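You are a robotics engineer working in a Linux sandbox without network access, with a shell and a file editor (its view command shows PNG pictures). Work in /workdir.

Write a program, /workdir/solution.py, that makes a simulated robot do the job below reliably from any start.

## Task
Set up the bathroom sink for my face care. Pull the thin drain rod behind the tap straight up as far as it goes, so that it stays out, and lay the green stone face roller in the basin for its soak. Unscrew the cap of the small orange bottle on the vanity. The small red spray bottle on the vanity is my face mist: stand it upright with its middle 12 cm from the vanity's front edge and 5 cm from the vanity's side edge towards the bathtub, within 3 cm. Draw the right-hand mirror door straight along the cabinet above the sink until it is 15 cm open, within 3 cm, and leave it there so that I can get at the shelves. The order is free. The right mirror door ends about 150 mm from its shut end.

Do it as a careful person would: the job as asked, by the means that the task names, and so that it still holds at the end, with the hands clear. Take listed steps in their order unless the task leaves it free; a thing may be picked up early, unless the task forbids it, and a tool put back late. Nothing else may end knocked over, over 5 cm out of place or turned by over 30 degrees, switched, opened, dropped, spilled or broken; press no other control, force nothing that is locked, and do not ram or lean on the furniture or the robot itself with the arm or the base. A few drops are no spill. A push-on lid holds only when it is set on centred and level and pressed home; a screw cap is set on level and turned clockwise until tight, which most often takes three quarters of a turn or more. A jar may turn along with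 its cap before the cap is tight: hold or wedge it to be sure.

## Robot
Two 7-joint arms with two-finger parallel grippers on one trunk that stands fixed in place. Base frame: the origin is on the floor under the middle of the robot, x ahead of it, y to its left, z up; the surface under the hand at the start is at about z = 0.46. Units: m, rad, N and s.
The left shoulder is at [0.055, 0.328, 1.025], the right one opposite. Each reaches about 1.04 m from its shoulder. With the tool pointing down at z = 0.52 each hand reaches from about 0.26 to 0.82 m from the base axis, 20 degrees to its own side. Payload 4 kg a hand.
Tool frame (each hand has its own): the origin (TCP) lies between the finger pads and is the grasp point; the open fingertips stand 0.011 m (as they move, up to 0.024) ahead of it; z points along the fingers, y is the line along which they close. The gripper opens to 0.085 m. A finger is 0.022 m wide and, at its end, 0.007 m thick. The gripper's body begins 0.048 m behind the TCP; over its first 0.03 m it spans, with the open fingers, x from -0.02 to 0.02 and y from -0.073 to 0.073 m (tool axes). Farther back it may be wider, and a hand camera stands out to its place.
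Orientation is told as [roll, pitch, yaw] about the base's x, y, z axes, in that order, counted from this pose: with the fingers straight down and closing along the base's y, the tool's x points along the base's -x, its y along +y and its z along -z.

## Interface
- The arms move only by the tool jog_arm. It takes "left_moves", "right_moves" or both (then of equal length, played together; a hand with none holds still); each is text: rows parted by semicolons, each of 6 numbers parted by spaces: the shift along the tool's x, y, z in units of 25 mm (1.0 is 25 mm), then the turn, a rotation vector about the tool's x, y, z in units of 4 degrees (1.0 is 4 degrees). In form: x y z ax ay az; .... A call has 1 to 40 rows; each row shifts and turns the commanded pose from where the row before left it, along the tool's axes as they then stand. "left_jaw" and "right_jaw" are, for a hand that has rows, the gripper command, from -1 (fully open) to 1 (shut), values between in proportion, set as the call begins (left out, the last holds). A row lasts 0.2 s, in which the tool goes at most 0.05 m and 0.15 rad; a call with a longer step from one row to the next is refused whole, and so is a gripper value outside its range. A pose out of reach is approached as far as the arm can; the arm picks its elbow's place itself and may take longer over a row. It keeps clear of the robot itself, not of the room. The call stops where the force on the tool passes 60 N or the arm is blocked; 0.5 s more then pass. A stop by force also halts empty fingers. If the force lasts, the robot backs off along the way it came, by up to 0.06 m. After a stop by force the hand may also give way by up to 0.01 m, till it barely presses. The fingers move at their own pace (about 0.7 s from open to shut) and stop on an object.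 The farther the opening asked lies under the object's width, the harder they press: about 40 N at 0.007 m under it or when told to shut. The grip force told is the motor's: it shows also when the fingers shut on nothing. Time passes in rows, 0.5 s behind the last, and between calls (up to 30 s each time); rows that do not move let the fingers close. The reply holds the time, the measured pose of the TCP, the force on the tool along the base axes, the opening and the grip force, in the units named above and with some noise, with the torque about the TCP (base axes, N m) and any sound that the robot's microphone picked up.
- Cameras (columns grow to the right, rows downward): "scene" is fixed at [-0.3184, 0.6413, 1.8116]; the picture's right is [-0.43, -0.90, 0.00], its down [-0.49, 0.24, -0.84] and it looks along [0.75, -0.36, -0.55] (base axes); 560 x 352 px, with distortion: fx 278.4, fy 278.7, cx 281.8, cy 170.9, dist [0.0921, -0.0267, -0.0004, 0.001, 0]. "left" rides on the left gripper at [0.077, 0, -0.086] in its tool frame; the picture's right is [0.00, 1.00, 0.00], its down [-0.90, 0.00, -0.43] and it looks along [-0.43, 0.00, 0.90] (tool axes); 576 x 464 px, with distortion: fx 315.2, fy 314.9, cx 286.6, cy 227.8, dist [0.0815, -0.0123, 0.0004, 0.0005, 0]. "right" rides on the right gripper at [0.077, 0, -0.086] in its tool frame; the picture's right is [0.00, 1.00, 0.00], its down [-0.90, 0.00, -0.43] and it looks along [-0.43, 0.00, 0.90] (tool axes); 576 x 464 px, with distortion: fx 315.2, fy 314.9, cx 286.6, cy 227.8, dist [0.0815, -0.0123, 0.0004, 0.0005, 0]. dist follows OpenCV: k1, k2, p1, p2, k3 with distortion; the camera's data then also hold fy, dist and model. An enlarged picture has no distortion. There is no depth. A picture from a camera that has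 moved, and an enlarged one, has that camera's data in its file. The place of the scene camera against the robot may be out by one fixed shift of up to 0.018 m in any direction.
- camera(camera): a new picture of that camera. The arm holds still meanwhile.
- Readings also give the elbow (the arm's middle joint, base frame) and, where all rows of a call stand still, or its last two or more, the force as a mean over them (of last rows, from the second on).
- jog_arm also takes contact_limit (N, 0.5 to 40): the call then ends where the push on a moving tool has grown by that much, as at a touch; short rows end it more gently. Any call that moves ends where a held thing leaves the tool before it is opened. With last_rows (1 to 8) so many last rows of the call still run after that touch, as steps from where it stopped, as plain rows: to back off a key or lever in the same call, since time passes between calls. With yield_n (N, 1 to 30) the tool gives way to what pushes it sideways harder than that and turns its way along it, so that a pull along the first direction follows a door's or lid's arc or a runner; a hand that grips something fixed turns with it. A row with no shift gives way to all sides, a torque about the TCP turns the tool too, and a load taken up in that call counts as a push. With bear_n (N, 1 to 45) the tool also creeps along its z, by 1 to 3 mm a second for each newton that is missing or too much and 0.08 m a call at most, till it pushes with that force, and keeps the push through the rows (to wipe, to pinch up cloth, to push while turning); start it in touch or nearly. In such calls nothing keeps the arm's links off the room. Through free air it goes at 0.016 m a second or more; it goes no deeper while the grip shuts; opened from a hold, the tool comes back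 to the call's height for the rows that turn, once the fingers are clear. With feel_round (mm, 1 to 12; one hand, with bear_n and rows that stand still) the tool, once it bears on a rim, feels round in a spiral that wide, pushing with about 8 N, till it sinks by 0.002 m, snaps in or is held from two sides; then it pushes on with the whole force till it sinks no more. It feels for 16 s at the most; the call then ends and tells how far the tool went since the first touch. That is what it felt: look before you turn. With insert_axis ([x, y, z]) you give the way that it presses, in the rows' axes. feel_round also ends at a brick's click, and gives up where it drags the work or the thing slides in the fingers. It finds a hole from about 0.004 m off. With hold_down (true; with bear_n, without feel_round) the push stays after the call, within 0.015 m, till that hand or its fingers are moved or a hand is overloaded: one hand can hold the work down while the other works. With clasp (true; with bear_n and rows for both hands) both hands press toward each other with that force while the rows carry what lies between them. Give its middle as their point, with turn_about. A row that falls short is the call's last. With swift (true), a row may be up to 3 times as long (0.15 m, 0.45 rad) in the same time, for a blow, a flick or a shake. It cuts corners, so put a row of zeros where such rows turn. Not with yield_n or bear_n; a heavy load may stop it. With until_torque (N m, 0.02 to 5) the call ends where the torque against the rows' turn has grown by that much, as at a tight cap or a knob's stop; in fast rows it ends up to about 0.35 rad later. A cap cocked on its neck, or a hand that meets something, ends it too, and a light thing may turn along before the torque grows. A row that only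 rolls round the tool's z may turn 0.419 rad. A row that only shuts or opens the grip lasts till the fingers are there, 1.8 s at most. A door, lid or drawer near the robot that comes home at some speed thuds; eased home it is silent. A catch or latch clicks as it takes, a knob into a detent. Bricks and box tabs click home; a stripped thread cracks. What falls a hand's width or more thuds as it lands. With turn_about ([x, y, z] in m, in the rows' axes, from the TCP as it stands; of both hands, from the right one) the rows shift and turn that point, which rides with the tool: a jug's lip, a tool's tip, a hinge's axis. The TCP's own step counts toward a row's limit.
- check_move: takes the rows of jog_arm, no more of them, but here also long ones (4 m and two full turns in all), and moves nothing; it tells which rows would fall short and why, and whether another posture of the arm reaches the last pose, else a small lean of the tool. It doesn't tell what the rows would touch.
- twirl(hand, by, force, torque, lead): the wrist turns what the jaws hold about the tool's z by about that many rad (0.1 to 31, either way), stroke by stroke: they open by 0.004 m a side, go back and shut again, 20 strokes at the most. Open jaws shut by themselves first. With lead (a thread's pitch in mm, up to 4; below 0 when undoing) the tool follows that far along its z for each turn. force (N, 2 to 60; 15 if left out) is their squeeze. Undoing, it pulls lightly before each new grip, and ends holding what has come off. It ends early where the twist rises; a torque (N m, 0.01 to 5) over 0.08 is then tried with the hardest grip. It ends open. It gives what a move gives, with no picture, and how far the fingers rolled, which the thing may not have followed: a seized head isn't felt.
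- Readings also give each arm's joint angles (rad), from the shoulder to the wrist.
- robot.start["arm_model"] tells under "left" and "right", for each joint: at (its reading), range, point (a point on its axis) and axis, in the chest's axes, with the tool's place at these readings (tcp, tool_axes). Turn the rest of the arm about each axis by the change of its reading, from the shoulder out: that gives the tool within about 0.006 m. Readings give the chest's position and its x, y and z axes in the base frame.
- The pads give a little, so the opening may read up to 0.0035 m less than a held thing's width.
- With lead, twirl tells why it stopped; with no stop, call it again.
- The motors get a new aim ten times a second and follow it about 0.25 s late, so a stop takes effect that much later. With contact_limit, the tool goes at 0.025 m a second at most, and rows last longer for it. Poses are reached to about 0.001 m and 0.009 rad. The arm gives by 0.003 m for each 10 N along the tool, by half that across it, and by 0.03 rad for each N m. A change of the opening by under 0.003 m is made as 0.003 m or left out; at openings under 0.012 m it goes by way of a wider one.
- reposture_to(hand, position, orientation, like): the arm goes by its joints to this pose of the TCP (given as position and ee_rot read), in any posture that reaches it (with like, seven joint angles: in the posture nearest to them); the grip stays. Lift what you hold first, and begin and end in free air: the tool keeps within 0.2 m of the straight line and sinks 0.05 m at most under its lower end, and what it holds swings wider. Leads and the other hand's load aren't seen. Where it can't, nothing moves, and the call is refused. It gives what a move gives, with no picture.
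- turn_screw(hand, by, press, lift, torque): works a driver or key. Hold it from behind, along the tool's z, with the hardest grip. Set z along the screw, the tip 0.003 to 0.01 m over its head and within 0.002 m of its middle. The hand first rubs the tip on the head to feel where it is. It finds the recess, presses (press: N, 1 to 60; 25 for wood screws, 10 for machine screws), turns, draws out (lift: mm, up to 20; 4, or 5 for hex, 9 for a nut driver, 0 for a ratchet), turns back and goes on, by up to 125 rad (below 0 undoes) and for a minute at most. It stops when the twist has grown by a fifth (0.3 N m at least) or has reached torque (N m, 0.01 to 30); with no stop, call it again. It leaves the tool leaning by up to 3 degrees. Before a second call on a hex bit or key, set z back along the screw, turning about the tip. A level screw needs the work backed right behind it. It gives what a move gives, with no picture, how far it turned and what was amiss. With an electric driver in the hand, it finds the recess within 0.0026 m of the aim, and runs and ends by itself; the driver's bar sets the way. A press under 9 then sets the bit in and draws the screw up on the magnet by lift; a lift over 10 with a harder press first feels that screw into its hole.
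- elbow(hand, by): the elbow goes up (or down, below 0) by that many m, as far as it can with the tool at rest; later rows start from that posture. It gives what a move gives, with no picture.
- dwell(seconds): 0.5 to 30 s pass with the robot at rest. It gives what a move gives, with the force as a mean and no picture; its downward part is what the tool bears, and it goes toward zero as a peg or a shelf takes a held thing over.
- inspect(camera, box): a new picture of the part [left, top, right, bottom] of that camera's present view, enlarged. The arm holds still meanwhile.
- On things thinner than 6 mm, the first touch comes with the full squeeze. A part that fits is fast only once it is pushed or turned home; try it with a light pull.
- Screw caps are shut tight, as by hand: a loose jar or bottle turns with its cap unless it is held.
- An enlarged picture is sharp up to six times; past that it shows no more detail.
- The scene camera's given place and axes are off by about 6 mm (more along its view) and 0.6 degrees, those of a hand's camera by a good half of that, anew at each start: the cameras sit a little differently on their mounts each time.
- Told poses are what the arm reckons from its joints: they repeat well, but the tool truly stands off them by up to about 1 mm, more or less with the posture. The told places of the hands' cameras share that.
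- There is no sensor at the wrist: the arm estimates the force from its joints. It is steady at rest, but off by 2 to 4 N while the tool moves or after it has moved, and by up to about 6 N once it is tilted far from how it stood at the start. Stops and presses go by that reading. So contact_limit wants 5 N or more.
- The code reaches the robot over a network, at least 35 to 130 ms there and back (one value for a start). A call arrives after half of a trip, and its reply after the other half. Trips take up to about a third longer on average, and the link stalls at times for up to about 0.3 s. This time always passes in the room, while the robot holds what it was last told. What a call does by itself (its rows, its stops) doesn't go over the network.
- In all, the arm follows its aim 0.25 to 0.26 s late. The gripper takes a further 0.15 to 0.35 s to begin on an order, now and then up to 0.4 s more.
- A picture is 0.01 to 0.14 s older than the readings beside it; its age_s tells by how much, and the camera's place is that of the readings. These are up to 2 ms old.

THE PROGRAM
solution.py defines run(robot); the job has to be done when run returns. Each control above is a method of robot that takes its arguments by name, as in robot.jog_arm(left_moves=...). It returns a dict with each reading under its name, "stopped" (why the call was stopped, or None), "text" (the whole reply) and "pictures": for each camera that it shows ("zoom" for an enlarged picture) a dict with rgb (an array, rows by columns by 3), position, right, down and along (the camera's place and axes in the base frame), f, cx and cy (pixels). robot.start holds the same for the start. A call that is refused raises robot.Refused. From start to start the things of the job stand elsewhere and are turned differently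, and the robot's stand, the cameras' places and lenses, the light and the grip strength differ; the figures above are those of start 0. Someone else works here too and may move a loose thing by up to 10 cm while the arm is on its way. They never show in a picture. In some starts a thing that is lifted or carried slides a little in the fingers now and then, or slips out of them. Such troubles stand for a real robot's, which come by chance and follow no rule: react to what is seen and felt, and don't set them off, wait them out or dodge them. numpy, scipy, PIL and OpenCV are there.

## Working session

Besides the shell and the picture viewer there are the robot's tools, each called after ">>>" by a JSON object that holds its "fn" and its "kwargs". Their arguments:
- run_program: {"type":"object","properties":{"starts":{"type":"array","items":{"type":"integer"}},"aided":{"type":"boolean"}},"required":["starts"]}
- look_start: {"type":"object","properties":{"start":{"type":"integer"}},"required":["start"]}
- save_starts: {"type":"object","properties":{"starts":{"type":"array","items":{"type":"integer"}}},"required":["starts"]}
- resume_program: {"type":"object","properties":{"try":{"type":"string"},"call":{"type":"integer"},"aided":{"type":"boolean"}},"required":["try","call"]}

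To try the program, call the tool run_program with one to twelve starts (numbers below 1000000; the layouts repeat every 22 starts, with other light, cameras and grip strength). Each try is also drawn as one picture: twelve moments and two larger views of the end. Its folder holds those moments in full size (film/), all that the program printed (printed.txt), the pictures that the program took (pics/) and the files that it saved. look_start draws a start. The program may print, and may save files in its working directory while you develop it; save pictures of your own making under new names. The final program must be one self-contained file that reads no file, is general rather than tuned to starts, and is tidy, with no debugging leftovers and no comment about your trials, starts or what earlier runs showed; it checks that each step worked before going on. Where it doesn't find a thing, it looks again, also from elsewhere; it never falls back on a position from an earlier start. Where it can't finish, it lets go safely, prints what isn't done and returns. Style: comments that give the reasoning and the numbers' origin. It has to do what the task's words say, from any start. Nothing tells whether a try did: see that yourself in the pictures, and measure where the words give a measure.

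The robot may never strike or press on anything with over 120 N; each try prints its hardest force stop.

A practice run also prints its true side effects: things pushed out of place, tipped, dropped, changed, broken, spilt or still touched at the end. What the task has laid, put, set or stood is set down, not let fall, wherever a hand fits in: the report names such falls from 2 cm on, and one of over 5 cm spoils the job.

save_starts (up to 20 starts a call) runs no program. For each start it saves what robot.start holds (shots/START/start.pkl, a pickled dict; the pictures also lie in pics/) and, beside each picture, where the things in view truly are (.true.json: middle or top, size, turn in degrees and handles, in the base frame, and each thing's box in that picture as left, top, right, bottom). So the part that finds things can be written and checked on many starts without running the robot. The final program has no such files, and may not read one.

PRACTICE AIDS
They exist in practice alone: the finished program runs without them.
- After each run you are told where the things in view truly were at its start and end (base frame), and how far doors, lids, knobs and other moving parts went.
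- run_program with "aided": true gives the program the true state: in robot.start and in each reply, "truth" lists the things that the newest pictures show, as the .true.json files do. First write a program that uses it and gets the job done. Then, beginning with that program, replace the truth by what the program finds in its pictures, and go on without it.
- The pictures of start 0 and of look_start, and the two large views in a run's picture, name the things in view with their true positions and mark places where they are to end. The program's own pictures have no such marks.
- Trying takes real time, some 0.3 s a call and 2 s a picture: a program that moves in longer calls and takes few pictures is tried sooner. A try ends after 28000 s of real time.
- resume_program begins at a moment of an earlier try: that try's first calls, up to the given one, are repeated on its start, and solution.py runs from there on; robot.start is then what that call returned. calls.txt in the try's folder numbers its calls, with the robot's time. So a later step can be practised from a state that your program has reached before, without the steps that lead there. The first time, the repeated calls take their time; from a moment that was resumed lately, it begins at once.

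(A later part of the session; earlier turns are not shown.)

```bash
cd /workdir; cat src/c_see.py
```

```text
# ---------------------------------------------------------------- seeing ----

class View:
    """A picture with its lens and the camera's place in the base frame."""

    def __init__(self, picture):
        self.focal = np.array([picture["f"], picture.get("fy", picture["f"])])
        self.centre = np.array([picture["cx"], picture["cy"]])
        self.dist = np.zeros(5) if picture.get("dist") is None else np.array(picture["dist"])
        rgb = np.asarray(picture["rgb"], np.float32) / 255
        self.rgb = cv2.GaussianBlur(rgb, (0, 0), 0.7)       # against the grain
        self.grey = self.rgb.mean(axis=2)
        self.place = np.asarray(picture["position"], float)
        self.axes = np.column_stack([picture[k] for k in ("right", "down", "along")])
        self.mount = np.zeros(6)    # the camera's shift and turn on its mount
        self.frame = np.eye(4)      # the frame in which points are given

    @property
    def eye(self):
        """The camera's place in the frame in which points are given."""
        return moved(np.linalg.inv(self.frame), self.place)

    def pixels(self, points, frame=None, mount=None):
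        """Where points show; those behind the camera go far outside the picture."""
        frame = self.frame if frame is None else frame
        mount = self.mount if mount is None else mount
        seen = (moved(frame, points) - self.place) @ self.axes - mount[:3]
        seen = seen @ Rotation.from_rotvec(mount[3:]).as_matrix()
        flat = np.clip(seen[..., :2] / np.maximum(seen[..., 2:], 1e-6), -30, 30)
        k1, k2, p1, p2, k3 = self.dist
        # The lens's polynomial holds only as far as the picture's corners.
        square = np.minimum((flat ** 2).sum(axis=-1, keepdims=True), 1.5)
        scale = 1 + square * (k1 + square * (k2 + square * k3)) + 2 * flat @ [[p2], [p1]]
        return (flat * scale + square * [p2, p1]) * self.focal + self.centre

    def balanced(self):
        """The picture with the light's cast taken out: its bright part is the cream top."""
        low, high = np.percentile(self.grey, [60, 90])
        white = np.median(self.rgb[(self.grey >= low) & (self.grey <= high)], axis=0) + 0.01
        return np.float32(self.rgb * white.mean() / white)

    def looks_down_on(self, points):
        """Which points of the top are seen so near and steep that a pixel spans under 0.003."""
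        offset = self.eye - points
        return (offset ** 2).sum(axis=-1) < 0.003 * self.focal[0] * offset[..., 2]

    def from_above(self, field, xs, ys, height, frame=None):
        """A field of the picture laid out on a level grid; NaN where not in view."""
        grid = np.stack(np.meshgrid(xs, ys, [height], indexing="ij"), axis=-1)[:, :, 0]
        spots = self.pixels(grid, frame).astype(np.float32)
        return cv2.remap(field.astype(np.float32), spots, None, cv2.INTER_LINEAR,
                         borderValue=np.nan)


def ramp(value, low, high):
    """0 at low, 1 at high, straight between them."""
    return np.clip((value - low) / (high - low), 0, 1)


def sample(field, spots):
    return map_coordinates(field, [spots[..., 1], spots[..., 0]], order=1, cval=np.nan)


def trace_edges(field, corners, sides, reach):
    """Find the field's steepest fall within reach pixels of an outline.

    sides lists pairs of corners, with the inside on the right of each as the
    picture shows it; None takes the corners' convex hull.  Returns for each
    point found its two corners, its share between them, the outward normal
    and the place; and the number of points that were in view.
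    """
    if sides is None:
        hull = cv2.convexHull(corners.astype(np.float32), returnPoints=False).ravel()
        sides = np.column_stack([hull, np.roll(hull, -1)])
    first, second = np.asarray(sides).T
    along = corners[second] - corners[first]
    length = np.maximum(np.linalg.norm(along, axis=1), 1e-6)
    ends = np.cumsum(length)
    marks = np.arange(0.5, ends[-1], max(1.5, ends[-1] / 400))
    k = np.searchsorted(ends, marks)
    share = (1 - (ends[k] - marks) / length[k])[:, None]
    normal = along[k][:, ::-1] * [1, -1] / length[k, None]
    base = corners[first[k]] + share * along[k]
    steps = np.arange(-reach - 1.5, reach + 1.6, 0.5)
    profile = sample(field, base[:, None] + steps[:, None] * normal[:, None])
    in_view = np.isfinite(profile).all(axis=1)
    fall = np.nan_to_num(profile[:, :-4] - profile[:, 4:])      # over two pixels
    peak = fall[:, 1:-1].argmax(axis=1) + 1
    before, at, after = (fall[np.arange(len(k)), peak + d] for d in (-1, 0, 1))
    between = np.clip((after - before) / np.maximum(2 * (2 * at - before - after), 1e-6), -1, 1)
    place = base + (steps[peak + 2] + 0.5 * between)[:, None] * normal
    good = in_view & (at > 0.1)     # the grain's falls stay under 0.05
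    return (first[k][good], second[k][good], share[good], normal[good], place[good]), in_view.sum()


def fit_outlines(outlines, guess, spread, reaches=(8, 4, 2.5)):
    """Fit parameters so that a model's outlines lie on the pictures' edges.

    outlines(parameters) lists (field, corners, sides) as trace_edges takes them;
    spread is how far each parameter may be from the guess.  Returns the
    parameters and the part of the visible outline that lies on an edge.
    """
    guess, spread = np.asarray(guess, float), np.asarray(spread, float)
    change = np.zeros(len(guess))
    for reach in reaches:
        traced = [trace_edges(*outline, reach) for outline in outlines(guess + change * spread)]

        def misses(trial):
            return np.concatenate([((place - px[i] * (1 - t) - px[j] * t) * normal).sum(axis=1)
                                   for ((i, j, t, normal, place), _), (_, px, _)
                                   in zip(traced, outlines(guess + trial * spread))])

        def costs(trial):
            """Cauchy's loss: misses far beyond the scale are other edges and count little."""
            scale = max(1.0, reach / 4)
            scaled = misses(trial) / scale
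            # Neighbouring points err alike, so the guess counts double against them.
            return np.r_[np.sign(scaled) * np.sqrt(np.log1p(scaled ** 2)) * scale, 2 * trial]

        change = least_squares(costs, change).x
    on_edge = (np.abs(misses(change)) < 1.5).sum()
    return guess + change * spread, on_edge / max(sum(count for _, count in traced), 30)


def mean_over(field, mask):
    """The field's mean under a mask that is laid round each of its cells in turn."""
    return cv2.filter2D(np.float32(field), -1, np.float32(mask / mask.sum()),
                        borderType=cv2.BORDER_CONSTANT)


def find_vanity(views):
    """The vanity's place in the base frame (x, y, turn) to a few cm, or None.

    Its top is bright, with darker things beyond its straight front and side edges
    and the drain as a dark spot in the basin.  That pattern is tried at every place
    in reach and every turn, on a 1 cm grid.
    """
    cell = 0.01
    xs = ys = np.arange(-1.6, 1.6, cell)
    near = np.stack(np.meshgrid(*2 * [np.arange(-45, 46) * cell], indexing="ij"), axis=-1)
    radius = np.linalg.norm(near[40:-40, 40:-40], axis=-1)
    drain, slopes = 0.0, []
    for view in views:
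        bright = view.grey / max(np.percentile(view.grey, 97), 0.3)
        # The scene camera, 1.8 high, may be off by 0.04 on the top; the hands' by a tenth of that.
        trust = 1.0 if view.place[2] < TOP + 0.7 else 0.6
        floor = np.nan_to_num(view.from_above(bright, xs, ys, BASIN_FLOOR, np.eye(4)))
        darker = (cv2.erode(floor, np.uint8(abs(radius - 0.039) < 0.006))
                  - cv2.dilate(floor, np.uint8(radius < 0.011)))
        spot = cv2.dilate(ramp(darker, 0.05, 0.3), np.uint8(radius < 0.015))
        drain = np.maximum(drain, trust * spot)
        light = np.log(0.1 + view.from_above(bright, xs, ys, TOP, np.eye(4)))
        slopes.append((trust, np.nan_to_num(np.stack(np.gradient(light), axis=-1))))

    def rise(inward):
        """Where some view grows brighter along a direction, and hardly across it."""
        across = [inward[1], -inward[0]]
        return np.max([trust * ramp(slope @ inward - 2 * abs(slope @ across), 0.02, 0.1)
                       for trust, slope in slopes], axis=0)

    grid = np.stack(np.meshgrid(xs, ys, indexing="ij"), axis=-1)
    match, place = 0.45, None       # hands and arms may hide half of the pattern
    for turn in np.radians(np.arange(-120, 121, 3)):
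        ahead, aside = about_z(turn)[:2, :2].T
        x, y = near @ ahead, near @ aside
        # Bottles and the tap hide the edges farther back.
        free = (x < 0.08) & (np.maximum.reduce([FRONT - x, RACK_SIDE - y, y - TUB_SIDE]) < 0.007)
        score = 0.2 * drain + sum(
            weight * mean_over(rise(inward), free & (abs(off) < 0.007)) for weight, inward, off in
            ((0.4, ahead, x - FRONT), (0.2, aside, y - RACK_SIDE), (0.2, -aside, y - TUB_SIDE)))
        # The robot stands before the front edge, with the basin in an arm's reach.
        score[(grid @ ahead < 0.1 - FRONT) | (np.linalg.norm(grid, axis=-1) > 1.1)] = 0
        if score.max() > match:
            match, place = score.max(), np.r_[grid.reshape(-1, 2)[score.argmax()], turn]
    if DEBUG: find_vanity.match = match
    return place


def finger_outlines(view, tool, width, mount):
    """The outlines of the two finger pads, which are dark before a bright ground.

    tool is the hand's pose in the base frame.  A pad is 0.022 wide and 0.007
    thick; the sides stop 0.002 short of its rounded corners.
    """
    tip, face = tip_lead(width), width / 2
    corners = np.array([(0.0107, face + 0.006, tip - 0.0003), (0.0107, face + 0.001, tip - 0.0003),
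                        (0.009, face, tip), (-0.009, face, tip),
                        (-0.011, face, tip - 0.003), (-0.011, face, tip - 0.025)])
    sides = np.array([(0, 1), (2, 3), (4, 5)])
    return [(-view.grey, view.pixels(corners * [1, sign, 1], tool, mount), sides[:, ::-sign])
            for sign in (-1, 1)]


def top_outline(view, frame, mount):
    """The side and front edges of the vanity's top, as far as no bottles hide them."""
    corners = np.array([(0.08, RACK_SIDE, TOP), (FRONT, RACK_SIDE, TOP),
                        (FRONT, TUB_SIDE, TOP), (0.0, TUB_SIDE, TOP)])
    # In short pieces, since the lens bends straight edges.
    points = np.vstack([np.linspace(a, b, 16, endpoint=False)
                        for a, b in zip(corners, corners[1:])])
    return view.grey, view.pixels(points, frame, mount), [(k, k + 1) for k in range(47)]


# A hand camera sits off its told place by some 3 mm and 0.35 degrees in all.
MOUNT_SPREAD = np.array(3 * [0.003] + 3 * [0.004])


def fit_mount(view, tool, width):
    """A hand camera's shift on its mount, from where the fingers show."""
    return fit_outlines(lambda mount: finger_outlines(view, tool, width, mount),
                        np.zeros(6), MOUNT_SPREAD, reaches=(20, 8, 3))


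def fit_vanity(shots, place, mount):
    """The vanity's place and the camera's mount together, from views of one hand.

    shots lists (view, tool, width).  Views from two sides tell the camera's turn
    on its mount from the vanity's place; the fingers tell its shift.
    """
    place, _ = fit_outlines(
        lambda p: [top_outline(view, level_pose(*p), mount) for view, _, _ in shots],
        place, (0.03, 0.03, 0.1), reaches=(35, 15, 6))

    def outlines(p):
        return [outline for view, tool, width in shots for outline in
                [top_outline(view, level_pose(*p[:3]), p[3:])]
                + finger_outlines(view, tool, width, p[3:])]

    both, share = fit_outlines(outlines, np.r_[place, mount], np.r_[0.01, 0.01, 0.02, MOUNT_SPREAD],
                               reaches=(5, 3))
    return both[:3], both[3:], share


def colour_field(rgb, colour):
    """How much each pixel has a thing's colour (0 to 1), whatever the light."""
    hue, saturation, value = cv2.cvtColor(rgb, cv2.COLOR_RGB2HSV).transpose(2, 0, 1)
    middle, half, pale, full = COLOURS[colour]
    off = np.abs((hue - middle + 180) % 360 - 180)
    return ramp(off, 1.5 * half, half) * ramp(saturation, pale, full) * ramp(value, 0.06, 0.14)


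# Hue and its half width in degrees; the saturation from which it counts, and fully.
COLOURS = {"orange": (20, 6, 0.4, 0.65), "red": (2, 11, 0.3, 0.55), "green": (142, 38, 0.07, 0.17)}


def round_points(foot, outline):
    """Points on the rings of an upright round thing."""
    angles = np.linspace(0, 2 * np.pi, 24, endpoint=False)
    ring = np.column_stack([np.cos(angles), np.sin(angles), 0 * angles])
    return np.concatenate([foot + radius * ring + height * UP for radius, height in outline])


def top_grid(cell):
    """A grid over the vanity's top: its x values, y values and points."""
    xs = np.arange(FRONT - 0.03, BACK, cell)
    ys = np.arange(RACK_SIDE - 0.03, TUB_SIDE + 0.03, cell)
    return xs, ys, np.stack(np.meshgrid(xs, ys, [TOP], indexing="ij"), axis=-1)[:, :, 0]


def edge_room(points):
    """How far points lie inside the top's front and side edges."""
    x, y = np.asarray(points)[..., 0], np.asarray(points)[..., 1]
    return np.minimum.reduce([x - FRONT, y - RACK_SIDE, TUB_SIDE - y])


def may_lie_at(points, around, size):
    """Which points of the top a loose thing may cover, whose ends lie size from its middle.

    They are free of the fixtures and the standing clutter and, if the thing was last
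    seen around a point, not much farther from it than the 0.1 m that someone may move it.
    """
    result = edge_room(points) > -size / 3
    if around is not None:
        result &= np.linalg.norm((points - around)[..., :2], axis=-1) < 0.13 + size
    above = points[result] + 0.01 * UP
    result[result] = (0.005 if size else 0.012) < np.minimum(
        box_distances(above, np.array(list(ROOM_BOXES.values()))).min(axis=-1),
        cylinder_distances(above, np.array(list(ROOM_CYLINDERS.values()))).min(axis=-1))
    return result


def bottle_candidates(views, fields, around):
    """Up to three places with the colour on a bottle's upper part, but not on top or beside it."""
    grid = top_grid(0.004)[2]
    grid = grid[may_lie_at(grid, around, 0.0) & (basin_radius(grid) > 0.9)]
    scores = []
    for view, field in zip(views, fields):
        towards = (view.eye - grid) * [1, 1, 0]
        towards /= np.maximum(np.linalg.norm(towards, axis=-1, keepdims=True), 1e-6)

        def mean(radius, angles, heights):
            """The field's mean on rings round the axis; angle 0 faces the camera."""
            return np.mean([sample(field, view.pixels(
                grid + radius * towards @ about_z(np.radians(angle)) + height * UP))
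                for angle in angles for height in heights], axis=0)

        body = mean(0.014, (-80, -40, 0, 40, 80), (0.035, 0.055, 0.062))
        head = mean(0.004, (-90, 90), (0.085,))
        beside = mean(0.024, (-90, 90, -135, 135, 180), (0.062,))
        scores.append(view.looks_down_on(grid) * np.nan_to_num(body - head / 2 - beside))
    score, places = np.max(scores, axis=0), []
    while len(places) < 3 and score.max(initial=0) > 0.25:
        places.append(grid[score.argmax()])
        score[np.linalg.norm(grid - places[-1], axis=1) < 0.025] = 0
    return places


def bottle_parts(view, field, foot, head):
    """The field's values on a rim round a bottle's shoulder, on its body, shoulder and head."""
    rim = [(radius + 0.005, height) for radius, height in BOTTLE_SHOULDER]
    hulls = [cv2.convexHull(np.float32(view.pixels(round_points(foot, part))))
             for part in (rim, BOTTLE_BODY, BOTTLE_SHOULDER, head)]
    corners = np.vstack(hulls)[:, 0].astype(int)
    low, high = np.clip([corners.min(axis=0), corners.max(axis=0) + 2], 0, field.shape[::-1])
    field = field[low[1]:high[1], low[0]:high[0]]
    parts = np.zeros(field.shape, np.uint8)
    for number, hull in enumerate(hulls if field.size else [], 1):     # each hides those before it
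        cv2.fillConvexPoly(parts, np.int32(16 * (hull - low)), number, shift=4)
    return [field[parts == number] for number in range(1, 5)]


def find_bottle(views, colour, head, around=None):
    """The pose at the foot of the small upright bottle of that colour, or None.

    The bottle's shoulder always shows in full colour, while labels and gleams make
    the body pale in places.  So its outline is shifted till it takes in the most
    colour, with pale pixels counting against it on the shoulder alone.
    """
    fields = [colour_field(view.rgb, colour) for view in views]
    best, found = 0.58, None        # a perfect match is 1; a patch with no bottle's outline gives 0
    bare = head is BOTTLE_NECK      # the neck has the bottle's colour; the other heads are white

    def gain(foot):
        parts = [bottle_parts(view, field, foot, head) for view, field in zip(views, fields)]
        return sum(0.5 * (body - 0.15).sum() + (shoulder - 0.5).sum() + bare * (top - 0.3).sum()
                   for _, body, shoulder, top in parts)

    for foot in bottle_candidates(views, fields, around):
        # The depth is the least sure, so the steps go along and across the line of sight.
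        sight = about_z(np.radians(heading_of(foot - views[0].eye)))
        steps = np.array(list(product((0, -1.5, 1.5), (0, -1, 1), (0,)))) @ sight.T
        for size in 2 * [0.004] + 2 * [0.002] + [0.001, 0.001, 0.0005]:
            foot = max(foot + size * steps, key=gain)
        if not may_lie_at(foot[None], None, 0.0)[0]:
            continue
        for view, field in zip(views, fields):
            rim, body, shoulder, top = (part.mean() if len(part) > 10 else np.nan
                                        for part in bottle_parts(view, field, foot, head))
            if DEBUG > 1: print('   bottle', colour, foot.round(3), np.round([rim, body, shoulder, top], 2))
            match = shoulder - rim - (0 if bare else top)
            if match > best:
                best, found = match, pose(foot, np.eye(3))
    if DEBUG: find_bottle.match = best
    return found


def head_shows(view, foot, head):
    """Whether the orange bottle plainly has that head: the white cap or the orange neck."""
    _, saturation, value = cv2.cvtColor(view.rgb, cv2.COLOR_RGB2HSV).transpose(2, 0, 1)
    fields = ramp(saturation, 0.45, 0.3) * (value > 0.25), colour_field(view.rgb, "orange")
    white, orange = (bottle_parts(view, field, foot, head)[3].mean() for field in fields)
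    return white > 0.5 if head is CAP else white < 0.1 and orange > 0.5


def green_patches(view, height, around):
    """Yield the points (x, y) of green patches of the roller's area that lie on the top."""
    cell = 0.0015
    xs, ys, grid = top_grid(cell)
    colour, light = (view.from_above(field, xs, ys, height + 0.007)
                     for field in (colour_field(view.balanced(), "green"), view.rgb[..., 1]))
    stone = (colour > 0.5) & (light > 0.1) & may_lie_at(grid, around, ROLLER_LENGTH / 2)
    # The bath mat is green, too, but darker and beyond the edge.  Either test may cut off
    # a part of the roller, in the hand's shadow or over the edge, so each is tried by itself.
    for green in map(np.uint8, (stone, stone & (light > 0.25), stone & (edge_room(grid) > 0.004))):
        for operation in (cv2.MORPH_CLOSE, cv2.MORPH_OPEN):     # fill in gleams, drop specks
            green = cv2.morphologyEx(green, operation, np.ones((3, 3), np.uint8))
        # Widening by 0.015 bridges the brass yoke between handle and head.
        count, labels = cv2.connectedComponents(cv2.dilate(green, np.ones((21, 21), np.uint8)))
        for label in range(1, count):
            points = grid[(labels == label) & (green > 0)][:, :2]
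            if 0.0006 < len(points) * cell ** 2 < 0.0022:       # the stone covers 0.0012
                yield points


def find_roller(views, height=TOP, around=None):
    """The pose under the roller's middle, with x towards its head, or None.

    height is that of the surface on which it is thought to lie.
    """
    found = []
    for points in (points for view in views for points in green_patches(view, height, around)):
        middle = points.mean(axis=0)
        axes = np.linalg.svd(points - middle, full_matrices=False)[2]
        along, across = ((points - middle) @ axes.T).T
        low, high = along.min(), along.max()
        # The head is 0.028 wide and the handle's end 0.009.
        flare = np.ptp(across[along > high - 0.02]) - np.ptp(across[along < low + 0.02])
        misfit = abs(high - low - ROLLER_LENGTH)
        if DEBUG > 1: print('   roller', round(high - low, 3), round(np.ptp(across), 3), len(points), round(flare, 4))
        middle += (low + high) / 2 * axes[0]
        if (misfit < 0.02 and np.ptp(across) < 0.045 and abs(flare) > 0.006
                and edge_room(middle) > 0):
            turn = np.arctan2(axes[0, 1], axes[0, 0]) + (0 if flare > 0 else np.pi)
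            found.append((misfit, pose([*middle, height], about_z(turn))))
    return min(found, key=lambda entry: entry[0])[1] if found else None


def find_upright_bar(view, near, size, sign, reach):
    """The y of an upright bar, or None.

    It is looked for within reach on either side of near, as a strip of that size
    (width, height) that is brighter (sign 1) or darker (-1) than both its sides.
    """
    width, height = size
    ys, zs = np.arange(-reach, reach, 0.0005), np.linspace(-height / 2, height / 2, 20)
    grid = near + np.stack(np.meshgrid([0.0], ys, zs, indexing="ij"), axis=-1)[0]

    def light(offsets):
        strips = [sample(view.grey, view.pixels(grid + offset * SIDEWAYS)) for offset in offsets]
        return sign * np.log(0.05 + np.mean(strips, axis=0))

    inner, outer = np.linspace(0, 0.35 * width, 4), width / 2 + np.linspace(0.0007, 0.003, 4)
    contrast = np.minimum(*(light(side * inner) - light(side * outer) for side in (-1, 1)))
    score = np.nan_to_num(contrast).clip(-0.4, 0.4).mean(axis=1)
    if DEBUG: print('   bar', round(score.max(), 3), 'at', round(ys[score.argmax()] * 1000, 1), 'rival', round(score[np.abs(ys - ys[score.argmax()]) > 0.006].max(), 3))
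    return near[1] + ys[score.argmax()] if score.max() > 0.06 else None
```

```bash
cd /workdir; cat src/a_head.py src/g_run.py src/y_debug.py data.py t_neck2.py t_bot.py
```

```text
"""Set up a bathroom sink for face care with a two-armed robot.

The program finds the vanity in the pictures and then works in its frame: the
origin is on the floor under the drain, x points at the wall, y at the bathtub,
z up.  Sizes and places of the fixtures in that frame were measured from
pictures; the loose things are looked for anew before each grasp.  Each step is
planned on a sphere model of the arms against a box-and-cylinder model of the
room, and is checked by grip width, force or a picture before the next begins.
Units are m, rad and N unless a name or comment says degrees.
"""
from collections import namedtuple
from contextlib import suppress
from itertools import cycle, islice, product

import cv2
import numpy as np
from scipy.ndimage import map_coordinates
from scipy.optimize import least_squares
from scipy.spatial.transform import Rotation

HANDS = ("left", "right")
SIDEWAYS, UP = np.array([0.0, 1.0, 0.0]), np.array([0.0, 0.0, 1.0])

# --- The fixtures, in the vanity's frame ---
TOP = 0.829                                     # height of the vanity's top
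FRONT, BACK, RACK_SIDE, TUB_SIDE = -0.24, 0.248, -0.315, 0.323      # its edges
BASIN_MIDDLE, BASIN_HALF = np.array([-0.033, 0.0]), np.array([0.133, 0.2])
BASIN_FLOOR = 0.706
KNOB = np.array([0.201, 0.013, 0.885])          # the drain rod's knob, pushed in
KNOB_WIDTH, ROD_WIDTH, ROD_TRAVEL = 0.011, 0.0025, 0.02
HANDLE = np.array([0.155, 0.063, 1.447])        # the right door's handle, door shut
HANDLE_WIDTH, HANDLE_DEPTH = 0.012, 0.014
MIRROR = HANDLE[0] + HANDLE_DEPTH / 2

# --- The loose things ---
# Outlines of round things: (radius, height over the foot).  The two small
# bottles have the same body.
BOTTLE_RADIUS = 0.017
BOTTLE_BODY = [(0.015, 0.0), (BOTTLE_RADIUS, 0.003), (BOTTLE_RADIUS, 0.057), (0.0145, 0.065)]
BOTTLE_SHOULDER = BOTTLE_BODY[-2:] + [(0.009, 0.069)]
BOTTLE_NECK = [(0.008, 0.069), (0.008, 0.081)]
CAP_RADIUS, CAP_FOOT, CAP_HEIGHT = 0.0115, 0.071, 0.015
CAP = [(CAP_RADIUS, CAP_FOOT), (CAP_RADIUS, CAP_FOOT + CAP_HEIGHT)]
SPRAY_HEAD = [(0.009, 0.069), (0.009, 0.081), (0.007, 0.098)]
ROLLER_LENGTH, ROLLER_THICKNESS = 0.134, 0.012      # the thickness is its handle's

# What the arms keep clear of.  Boxes: x from, to, y from, to, z from, to.
ROOM_BOXES = {
    "vanity doors": (-0.28, 0.3, -0.3, 0.3, 0.0, 0.69),
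    "splash back": (BACK, 0.4, RACK_SIDE, TUB_SIDE, 0.0, 0.925),
    "wall": (0.268, 1.0, -2.0, 2.0, 0.0, 3.0),
    "cabinet": (MIRROR, 0.4, -0.215, 0.425, 1.305, 3.0),
    "cabinet sill": (0.14, 0.4, -0.215, 0.425, 1.305, 1.34),
    "handle": (0.148, 0.17, 0.055, 0.35, 1.415, 1.48),      # all along its way
    "tap plate": (0.14, 0.195, -0.07, 0.095, 0.8, 0.85),
    "spout": (0.033, 0.145, -0.001, 0.027, 0.86, 0.905),
    "spout foot": (0.14, 0.18, -0.003, 0.029, 0.8, 0.88),
    "cold lever": (0.16, 0.18, -0.112, -0.04, 0.88, 0.922),
    "hot lever": (0.16, 0.18, 0.066, 0.142, 0.88, 0.922),
    "tubes": (0.17, 0.25, 0.15, 0.27, 0.8, 1.01),
    "sprayer head": (0.1, 0.2, -0.27, -0.205, 0.93, 1.03),
    "plugs and leads": (0.2, 0.3, -0.4, -0.13, 0.85, 1.2),
    "rack": (0.01, 0.4, -1.2, -0.39, 0.0, 1.7),
    "curling iron": (-0.06, 0.3, -0.41, -0.325, 0.0, 0.872),
    "curtain, low": (-0.17, 0.4, 0.365, 0.75, 0.0, 1.0),
    "curtain, middle": (-0.13, 0.4, 0.39, 0.75, 1.0, 1.4),
    "curtain, high": (-0.1, 0.4, 0.42, 0.75, 1.4, 3.0),
    "tub and toilet": (-2.0, 1.0, -2.0, 2.0, 0.0, 0.6),
    "curtain rail": (-2.0, 1.0, -2.0, 2.0, 1.85, 3.0),
    "rear wall": (-2.0, -1.2, -2.0, 2.0, 0.0, 3.0),
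    "towels": (-2.0, -1.11, -0.75, 0.42, 0.0, 1.11),
    "wall shelf": (-2.0, -1.03, -0.93, 0.55, 1.51, 3.0),
    "tub shelf": (-2.0, -1.11, 0.63, 1.05, 1.33, 1.5),
    "far wall": (-2.0, 1.0, -2.0, -1.25, 0.0, 3.0),
}
# Upright cylinders: x, y, radius, z from, to.
ROOM_CYLINDERS = {
    "cold valve": (0.168, -0.04, 0.023, 0.8, 0.897),
    "hot valve": (0.168, 0.066, 0.023, 0.8, 0.897),
    "soap": (0.1, 0.228, 0.039, 0.8, 0.955),
    "soap neck": (0.1, 0.228, 0.016, 0.8, 1.01),
    "soap nozzle": (0.088, 0.214, 0.028, 0.98, 1.01),
    "lotion": (0.159, 0.285, 0.035, 0.8, 1.062),
    "beard wash": (0.192, -0.158, 0.03, 0.8, 1.01),
    "sprayer": (0.155, -0.238, 0.042, 0.8, 0.95),
}
# The robot's own beam, mast and head, in the base frame.
BODY_BOXES = np.array([(-0.09, 0.19, -0.46, 0.46, 0.0, 0.745),
                       (-0.075, -0.005, -0.035, 0.035, 0.0, 1.55),
                       (-0.11, 0.11, -0.1, 0.1, 1.48, 1.64)])


def attempt(job, what, step):
    """Try a step up to four times; returns whether it worked."""
    for _ in range(4):
        try:
            step()
            return True
        except (Trouble, job.robot.Refused) as trouble:
            print(f"Trouble with {what}: {trouble}.")
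        with suppress(job.robot.Refused):
            job.let_go()
    return False


def run(robot):
    job = Job(robot)
    if DEBUG: job.TF = true_frame(robot)
    if not attempt(job, "finding the vanity", job.locate_vanity):
        print("Nothing is done: the vanity wasn't found.")
        return
    if DEBUG and job.TF is not None: D=np.linalg.inv(job.TF)@job.planner.frame;print('FRAME ERR',D[:3,3],D[1,0])
    # The open bottle comes last, when the least is left to do around it.
    steps = {"the drain rod": job.pull_rod, "the mirror door": job.open_door,
             "the face roller": job.lay_roller, "the face mist": job.place_mist,
             "the orange bottle": job.open_gel, "the last look": job.review}
    undone = [what for what, step in steps.items() if not attempt(job, what, step)]
    print(f"Not done: {', '.join(undone)}." if undone else "All is done.")
DEBUG=False
def true_frame(robot):
    t={x['name']:x for x in robot.start.get('truth',[])}
    if t: return level_pose(*t['bathroom sink']['top'][:2],np.radians(t['bathroom sink']['yaw']))
def report(J,name,place):
    if place is None: return
    if getattr(J,'TF',None) is None: return print('   seen',name,place[:3,3])
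    k={'mist':'face mist bottle','gel':'travel shower gel','roller':'jade face roller'}[name]
    tr=[x for x in J.hands.last_truth if x['name']==k]
    e=None if not tr else (moved(J.planner.frame,place[:3,3])-tr[0]['centre'])@J.TF[:3,:3]
    print('   seen',name,place[:3,3],'err mm',None if e is None else (e[:2]*1000).round(1),'t',J.hands.reading['clock'])
"""labelled hand pictures from aided runs"""
import re,glob,json,numpy as np
from PIL import Image
import sol,truth
from sol import *
def nums(s): return np.array([float(x) for x in re.findall(r'-?\d+\.?\d*(?:e-?\d+)?',s)])
def view(path):
    d=json.load(open(path[:-4]+'.json'));d['rgb']=np.array(Image.open(path).convert('RGB'));return View(d)
def tframe(i):
    t,s=truth.load(i%22);o,R,a=truth.frame(t);return pose(o,R)
def shots(run):
    """(path, view, hand, {name: true xy in the program's frame})"""
    i=int(re.search(r'start(\d+)',run).group(1));TF=tframe(i)
    import os;L=open(run+('/log.txt' if os.path.exists(run+'/log.txt') else '/printed.txt')).read().split('\n')
    v=[l for l in L if l.startswith('vanity')][0];n=nums(v);F=level_pose(*n[:3])
    times=[float(l.split()[1]) for l in open(run+'/calls.txt') if l.rstrip().endswith('camera')]
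    pics=sorted(p for p in glob.glob(run+'/pics/*.png') if '/000_' not in p)
    near=re.search(r'_(left|right)\.',pics[0]).group(1);mounts={near:n[3:9],other_hand(near):np.zeros(6)};best=0.55
    for l in L:
        if l.startswith('mount '+other_hand(near)):
            m=nums(l)
            if m[6]>best and (abs(m[:6])<3*MOUNT_SPREAD).all(): best=m[6];mounts[other_hand(near)]=m[:6]
    known={'mist':[],'gel':[]}
    for l in L:
        m=re.match(r'\s+seen (mist|gel) \[(.*?)\] err mm \[(.*?)\] t (.*)',l)
        if m: known[m.group(1)].append((float(m.group(4)),nums(m.group(2))[:2]-nums(m.group(3))/1000))
    out=[]
    for p,t in zip(pics,times):
        V=view(p);hand=re.search(r'_(left|right)\.',p).group(1);V.frame=F;V.mount=mounts[hand];lab={}
        for name,k in known.items():
            a=[x for tt,x in k if tt<=t+0.3] or [x for tt,x in k][:1];b=[x for tt,x in k if tt>=t-0.3] or a[-1:]
            if a and np.linalg.norm(a[-1]-b[0])<0.004: lab[name]=a[-1]
        if 'start14' in run and '015' in run and t>560: lab.pop('gel',None)
        out.append((p,V,hand,lab))
    return out
import glob,sys,re
from sol import *
import sol,data
from data import nums
np.set_printoptions(precision=2,suppress=True,linewidth=200)
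from PIL import Image
crops=[]
for run in sorted(glob.glob('runs/03[89]_start*')+glob.glob('runs/045_start*')):
    L=open(run+'/log.txt').read().split('\n');v=[l for l in L if l.startswith('vanity')]
    if not v: continue
    n=nums(v[0]);F=level_pose(*n[:3]);pics=sorted(p for p in glob.glob(run+'/pics/*.png') if '/000_' not in p)
    near=re.search(r'_(left|right)\.',pics[0]).group(1);out=[]
    # first picture from above (capped); the picture after the cap is laid (bare)
    times=[float(l.split()[1]) for l in open(run+'/calls.txt') if l.rstrip().endswith('camera')]
    gaps=np.diff(times);k=max(i for i,g in enumerate(gaps) if g>45)+1
    for tag,p in (('cap',pics[0]),('bare',pics[k])):
        V=data.view(p);V.frame=F;V.mount=n[3:9];f=colour_field(V.rgb,'orange');row=[]
        for head in (CAP,BOTTLE_NECK):
            b=find_bottle([V],'orange',head)
            if b is None: row.append('None');continue
            parts=[x.mean() for x in bottle_parts(V,f,spot_of(b),BOTTLE_NECK)]
            white=ramp(cv2.cvtColor(V.rgb,cv2.COLOR_RGB2HSV)[...,1],0.45,0.3)
            row.append(f'{parts[3]:.2f}/{bottle_parts(V,white,spot_of(b),BOTTLE_NECK)[3].mean():.2f}');c=V.pixels(spot_of(b)+0.06*UP).astype(int)
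        out.append(f'{tag} '+' '.join(row))
        im=np.pad(np.array(Image.open(p).convert('RGB')),((30,30),(30,30),(0,0)));crops.append(cv2.resize(im[c[1]:c[1]+60,c[0]:c[0]+60],None,fx=2,fy=2))
    print(run[5:],' | '.join(out))
while len(crops)%12: crops.append(0*crops[0])
Image.fromarray(np.vstack([np.hstack(crops[k:k+12]) for k in range(0,len(crops),12)])).save('v/m.png')
from data import *
import sys,pickle,os
runs=sys.argv[1:] or ['runs/014_start3','runs/015_start1','runs/015_start6','runs/015_start11','runs/015_start14']
sol.DEBUG=1;ms=[];bad=[];n=0;errs=[];miss=[]
for r in runs:
    last={}
    for p,V,hand,lab in shots(r):
        for name,xy in lab.items():
            foot=np.r_[xy,TOP];px=V.pixels(round_points(foot,BOTTLE_BODY));col=BOTTLE_COLOURS[name]
            inview=(px>0).all() and (px<[576,464]).all() and V.looks_down_on(foot)
            cam=moved(np.linalg.inv(V.frame),V.place);dist=np.linalg.norm(cam-foot-0.03*UP)
            key=(name,tuple(cam.round(2)))
            if key in last: continue
            last[key]=1
            f=find_bottle([V],col,SPRAY_HEAD if name=='mist' else BOTTLE_NECK if ('start11' in r and '015' in r and int(p.split('/')[-1][:3])>200) or ('014' in r and 0) else CAP);ms.append(sol.find_bottle.match)
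            e=None if f is None else (f[:2,3]-xy)*1000
            if f is None and not inview: continue
            n+=1
            if e is not None: errs.append((dist,np.linalg.norm(e)))
            if e is None or np.linalg.norm(e)>2+10*dist:
                print(p[5:],name,'dist %.2f'%dist,None if e is None else e.round(1),'inview',inview)
                im=(V.rgb*255).astype(np.uint8).copy();c=px.mean(0).clip(0,[575,463]).astype(int)
                if f is not None:
                    q=V.pixels(round_points(f[:3,3],BOTTLE_BODY))
                    if np.linalg.norm(e)>40: c=q.mean(0).clip(0,[575,463]).astype(int)
                    cv2.polylines(im,[cv2.convexHull(q.astype(np.int32))],True,(0,0,255),1)
                cv2.polylines(im,[cv2.convexHull(px.astype(np.int32))],True,(0,255,0),1)
                h=int(max(40,np.ptp(px,axis=0).max()*0.8));h=min(h,200)
                im=cv2.copyMakeBorder(im,h,h,h,h,0)[c[1]:c[1]+2*h,c[0]:c[0]+2*h];im=cv2.resize(im,(220,220),interpolation=cv2.INTER_CUBIC)
                cv2.putText(im,p[9:].replace('/pics/',' ')[5:-4],(2,12),0,0.4,(0,255,255));bad.append(im)
errs=np.array(errs);print(n,'cases',len(errs),'found; close (<0.25) err pct',np.percentile(errs[errs[:,0]<0.25,1],[50,90,100]).round(1),'far',np.percentile(errs[errs[:,0]>=0.25,1],[50,90,100]).round(1))
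import geo
if bad: geo.show(bad[:42],7)
print('match pct',np.percentile([m for m in ms if m],[0,5,25,50]).round(2))
```

```bash
cd /workdir; sed -n 295,482p src/f_job.py
```

```text
            if (self.planner.clearance(hand, *self.planner.stands[hand]) < FREE_MARGIN
                    or hands.tool(hand)[2, 3] < SAFE_HEIGHT):
                self.withdraw(hand)

    # --- the drain rod ---

    def pull_to_end(self, hand, grasp):
        """Take the knob, lift it till it no longer follows, let go; returns how far it rose."""
        hands = self.hands
        hands.settle(hand, grasp)
        hands.take(hand, KNOB_WIDTH, "knob")
        hands.ease(hand)
        start, rest, stalls = hands.tool(hand)[2, 3], hands.force(hand)[2], 0
        # A step of 0.003 adds 4 N at most, so the end is felt long before the knob slips out.
        # A far stretched arm is softer; there three steps without any rise tell the end.
        for _ in range(20):
            height = hands.tool(hand)[2, 3]
            stopped = hands.jog(hand, [shifted(hands.aim(hand), 0.003 * UP)], speed=0.015)
            rise, pull = hands.tool(hand)[2, 3] - start, rest - hands.force(hand)[2]
            stalls = stalls + 1 if start + rise - height < 0.0007 else 0
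            at_end = stalls >= (1 if pull > 10 else 3) and self.rod + rise > ROD_TRAVEL - 0.006
            if DEBUG: print(f'  ({rise:.4f} {pull:.1f})', end='')
            if at_end or stopped or rise > ROD_TRAVEL + 0.005:
                break
        self.rod = min(self.rod + rise, ROD_TRAVEL)
        # The rod slides under a newton or two, so the pull stays on it till the fingers are off.
        hands.grip(hand, KNOB_OPENING)
        if not at_end:
            raise Trouble("the rod's end wasn't felt")
        return rise

    def pull_rod(self):
        hands, options = self.hands, []
        # The camera stays on the room's side, where it sees the rod before the splash back.
        # The pads are long enough to take the knob however far out it is.
        for heading, dip in product(range(-40, 41, 10), (55, 62, 70, 78)):
            grasp = backed(pose(KNOB, aimed(heading, dip, camera_up=False)), 0.014)
            above = backed(grasp, 0.05)
            script = [above, grasp, shifted(grasp, ROD_TRAVEL * UP), shifted(above, 0.07 * UP)]
            options.append((script, abs(heading) / 100 + abs(dip - 70) / 40))
        legs = 3 * [(KNOB_OPENING,)]
        choice = hands.travel(self.planner.rank(self.near, options, legs), KNOB_OPENING)
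        hand, (above, grasp, _, clear) = choice.hand, choice.script
        # The shiny knob takes on the colours around it, but the rod shows as a dark line.
        y = self.find_bar(hand, KNOB - 0.018 * UP, (ROD_WIDTH, 0.012), -1, 0.012, "drain rod")
        grasp = shifted(grasp, (y - KNOB[1]) * SIDEWAYS)
        self.pull_to_end(hand, grasp)
        # A rod that has stayed out can't be lifted again.
        sunk = self.pull_to_end(hand, shifted(grasp, 0.6 * ROD_TRAVEL * UP))
        hands.line(hand, shifted(above, ROD_TRAVEL * UP), clear)
        if sunk > 0.003:
            raise Trouble("the rod sinks back")

    # --- the mirror door ---

    def see_door(self, hand):
        """Note how far the door is open, from the middle part of its pale handle."""
        near = HANDLE + [-HANDLE_DEPTH / 2, self.door, 0.0]
        y = self.find_bar(hand, near, (HANDLE_WIDTH, 0.036), 1, 0.02, "door's handle")
        self.door = y - HANDLE[1]

    def open_door(self):
        hands, options, expected = self.hands, [], self.door
        for dip, camera_up in product((-20, -12, -4, 4, 12), (True, False)):
            axes = aimed(0, dip, camera_up)
            # The pads' foremost corner stays 0.003 off the glass.
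            lead = tip_lead(HANDLE_WIDTH) * axes[:, 2] + [0.011 * abs(axes[0, 0]), 0.0, 0.0]
            shut = pose(np.r_[MIRROR - 0.003, HANDLE[1:]] - lead, axes)
            grasp, end = shifted(shut, expected * SIDEWAYS), shifted(shut, DOOR_GOAL * SIDEWAYS)
            options.append(([backed(grasp, 0.06), grasp, end, backed(end, 0.06)], abs(dip) / 40))
        legs = 3 * [(HANDLE_OPENING, ("cabinet", "handle"))]
        choice = hands.travel(self.planner.rank(self.near, options, legs), HANDLE_OPENING)
        hand, (before, grasp, _, _) = choice.hand, choice.script
        self.see_door(hand)
        hands.settle(hand, shifted(grasp, (self.door - expected) * SIDEWAYS))
        hands.take(hand, HANDLE_WIDTH, "door's handle")
        # The arm lags by about 1 mm for each newton that the door takes; the readings show that.
        for _ in range(6):
            rest = HANDLE[1] + DOOR_GOAL - hands.tool(hand)[1, 3]
            if DEBUG: print('  door', rest, hands.force(hand), hands.width(hand))
            if (abs(rest) < 0.003
                    or hands.jog(hand, [shifted(hands.aim(hand), rest * SIDEWAYS)], speed=0.04)):
                break
        hands.ease(hand)
        self.door = hands.tool(hand)[1, 3] - HANDLE[1]
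        hands.grip(hand, HANDLE_OPENING)
        hands.line(hand, shifted(before, (self.door - expected) * SIDEWAYS))
        self.see_door(hand)
        if abs(DOOR_GOAL - self.door) > GOAL_SLACK:
            raise Trouble(f"the door stands {self.door * 1000:.0f} mm open")

    # --- the roller ---

    def roller_ways(self, place):
        """Ways for the roller from its place to its bed, as poses under its middle, with costs.

        It crosses the rim side-on and follows the wall down, so that it can't fall far
        if it slips out of the fingers.
        """
        middle, heading = spot_of(place), heading_of(place[:3, 0])
        outline = np.array([(share * ROLLER_LENGTH, aside, 0.0)
                            for share in np.linspace(-0.5, 0.5, 5) for aside in (-0.012, 0.012)])
        nearest, ways = heading_of((middle[:2] - BASIN_MIDDLE) / BASIN_HALF), []
        for offset, flip in product((0, -30, 30), (0, 180)):
            outward, along = (BASIN_HALF * aimed(nearest + offset + turn, 0)[:2, 2]
                              for turn in (0, 90))
            rim = BASIN_MIDDLE + outward
            side_on = heading + degrees_between(heading, heading_of(along) + flip)
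            lengthwise = side_on + (degrees_between(2 * side_on, 180)) / 2
            stops = np.vstack([np.linspace([*middle[:2], heading], [*rim, side_on], 4)[:-1],
                               np.linspace([*rim, side_on], [*ROLLER_BED[:2], lengthwise], 5)])
            way = [level_pose(x, y, np.radians(turn)) for x, y, turn in stops]
            way = [shifted(stop, (surface_height(moved(stop, outline)).max() + 0.012) * UP)
                   for stop in way]
            room = self.planner.room_distance([moved(stop, outline) for stop in way],
                                              ("vanity", "roller"))
            ways.append((way, abs(offset) / 100 + abs(side_on - heading) / 120
                         + 5 * ramp(room.min(), 0.015, 0.0)))
        return ways

    def roller_choices(self, place):
        middle, along = spot_of(place), place[:3, 0]
        balance = middle + 0.008 * along        # the stone head is the heavier end
        options, ways = [], self.roller_ways(place)
        for flip, dip, camera_up in product((0, 180), (90, 75, 60, 45), (True, False)):
            if dip == 90 and not camera_up:
                continue
            axes = aimed(heading_of(along) + flip, dip, camera_up)
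            # The pads' lowest corner stays 0.0015 above the top.
            lead = tip_lead(ROLLER_THICKNESS) * axes[:, 2] - 0.011 * abs(axes[2, 0]) * UP
            grasp = pose(balance + 0.0015 * UP - lead + 0.004 * axes[:, 2] * [1, 1, 0], axes)
            for way, cost in ways:
                carried = np.array(way) @ np.linalg.inv(place) @ grasp
                options.append(([*way_to(grasp), *carried, shifted(carried[-1], -0.018 * UP)],
                                cost + (90 - dip) / 40))
        legs = 2 * [(ROLLER_OPENING, ("roller", "vanity"))] + 9 * [(0.03, ("vanity",), ("roller",))]
        return [choice for hand in HANDS for choice in self.planner.rank(hand, options, legs)]

    def roller_in_basin(self):
        """Look whether the roller lies at the bottom of the basin."""
        self.stow(other_hand(self.near))
        headings = ALL_HEADINGS
        for distance in (0.3, 0.24):
            place = find_roller([self.view_from_above(ROLLER_BED, distance, headings)],
                                BASIN_FLOOR, ROLLER_BED)
            if DEBUG: print('in basin', None if place is None else spot_of(place))
            if place is not None and basin_radius(spot_of(place)) < 0.5:
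                return True
            headings = self.other_headings()
        return False

    def lay_roller(self):
        if "roller" not in self.places and self.roller_in_basin():
            return
        hand, script = self.reach_for("roller", self.roller_choices, ROLLER_OPENING)
        *way, laid = script[3:]
        self.hands.take(hand, ROLLER_THICKNESS, "roller")
        del self.places["roller"], self.planner.things["roller"]
        self.carry(hand, way, shifted(laid, -0.02 * UP), 0.03)
        self.hands.line(hand, shifted(way[-1], 0.01 * UP), *way[-2:2:-1], shifted(way[3], 0.1 * UP))
        if not self.roller_in_basin():
            raise Trouble("the roller doesn't show at the bottom of the basin")

    # --- the bottles ---

    def bend_between(self, name, foot, goal):
        """A corner for a bottle's way that keeps it over the flat and off other things."""
        bends = top_grid(0.02)[2].reshape(-1, 3)
        ways = np.concatenate([np.linspace(foot, bends, 16), np.linspace(bends, goal, 16)])
        gaps = self.planner.room_distance(ways + 0.02 * UP, ("vanity", name)) - BOTTLE_RADIUS
        costs = (np.linalg.norm(bends - foot, axis=1) + np.linalg.norm(bends - goal, axis=1)
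                 + 0.05 * np.linalg.norm(bends - (foot + goal) / 2, axis=1)
                 + 0.5 * off_the_flat(ways).mean(axis=0) + 2 * ramp(gaps, 0.025, 0.005).mean(axis=0)
                 + 10 * (gaps.min(axis=0) < 0.004))
        return bends[costs.argmin()]

    def carry_choices(self, name, foot, goal, swings):
        """Ways for either hand to take a bottle at foot and stand it at goal."""
        bend, options = self.bend_between(name, foot, goal), []
        for heading, dip, camera_up, swing in product(
                range(-120, 121, 15), (20, 35, 50, 65, 80), (True, False), swings):
            grasp = bottle_grasp(foot, heading, dip, camera_up)
            over_bend, stood = (
                shifted(swung(grasp, foot, swing * share), place - foot)
                for share, place in ((0.5, bend), (1.0, goal)))
            lifted = [shifted(tool, CARRY_HEIGHT * UP) for tool in (grasp, over_bend, stood)]
            options.append(([*way_to(grasp), *lifted, *way_to(stood)[::-1]],
                            abs(dip - 45) / 100 + abs(swing) / 60))
```

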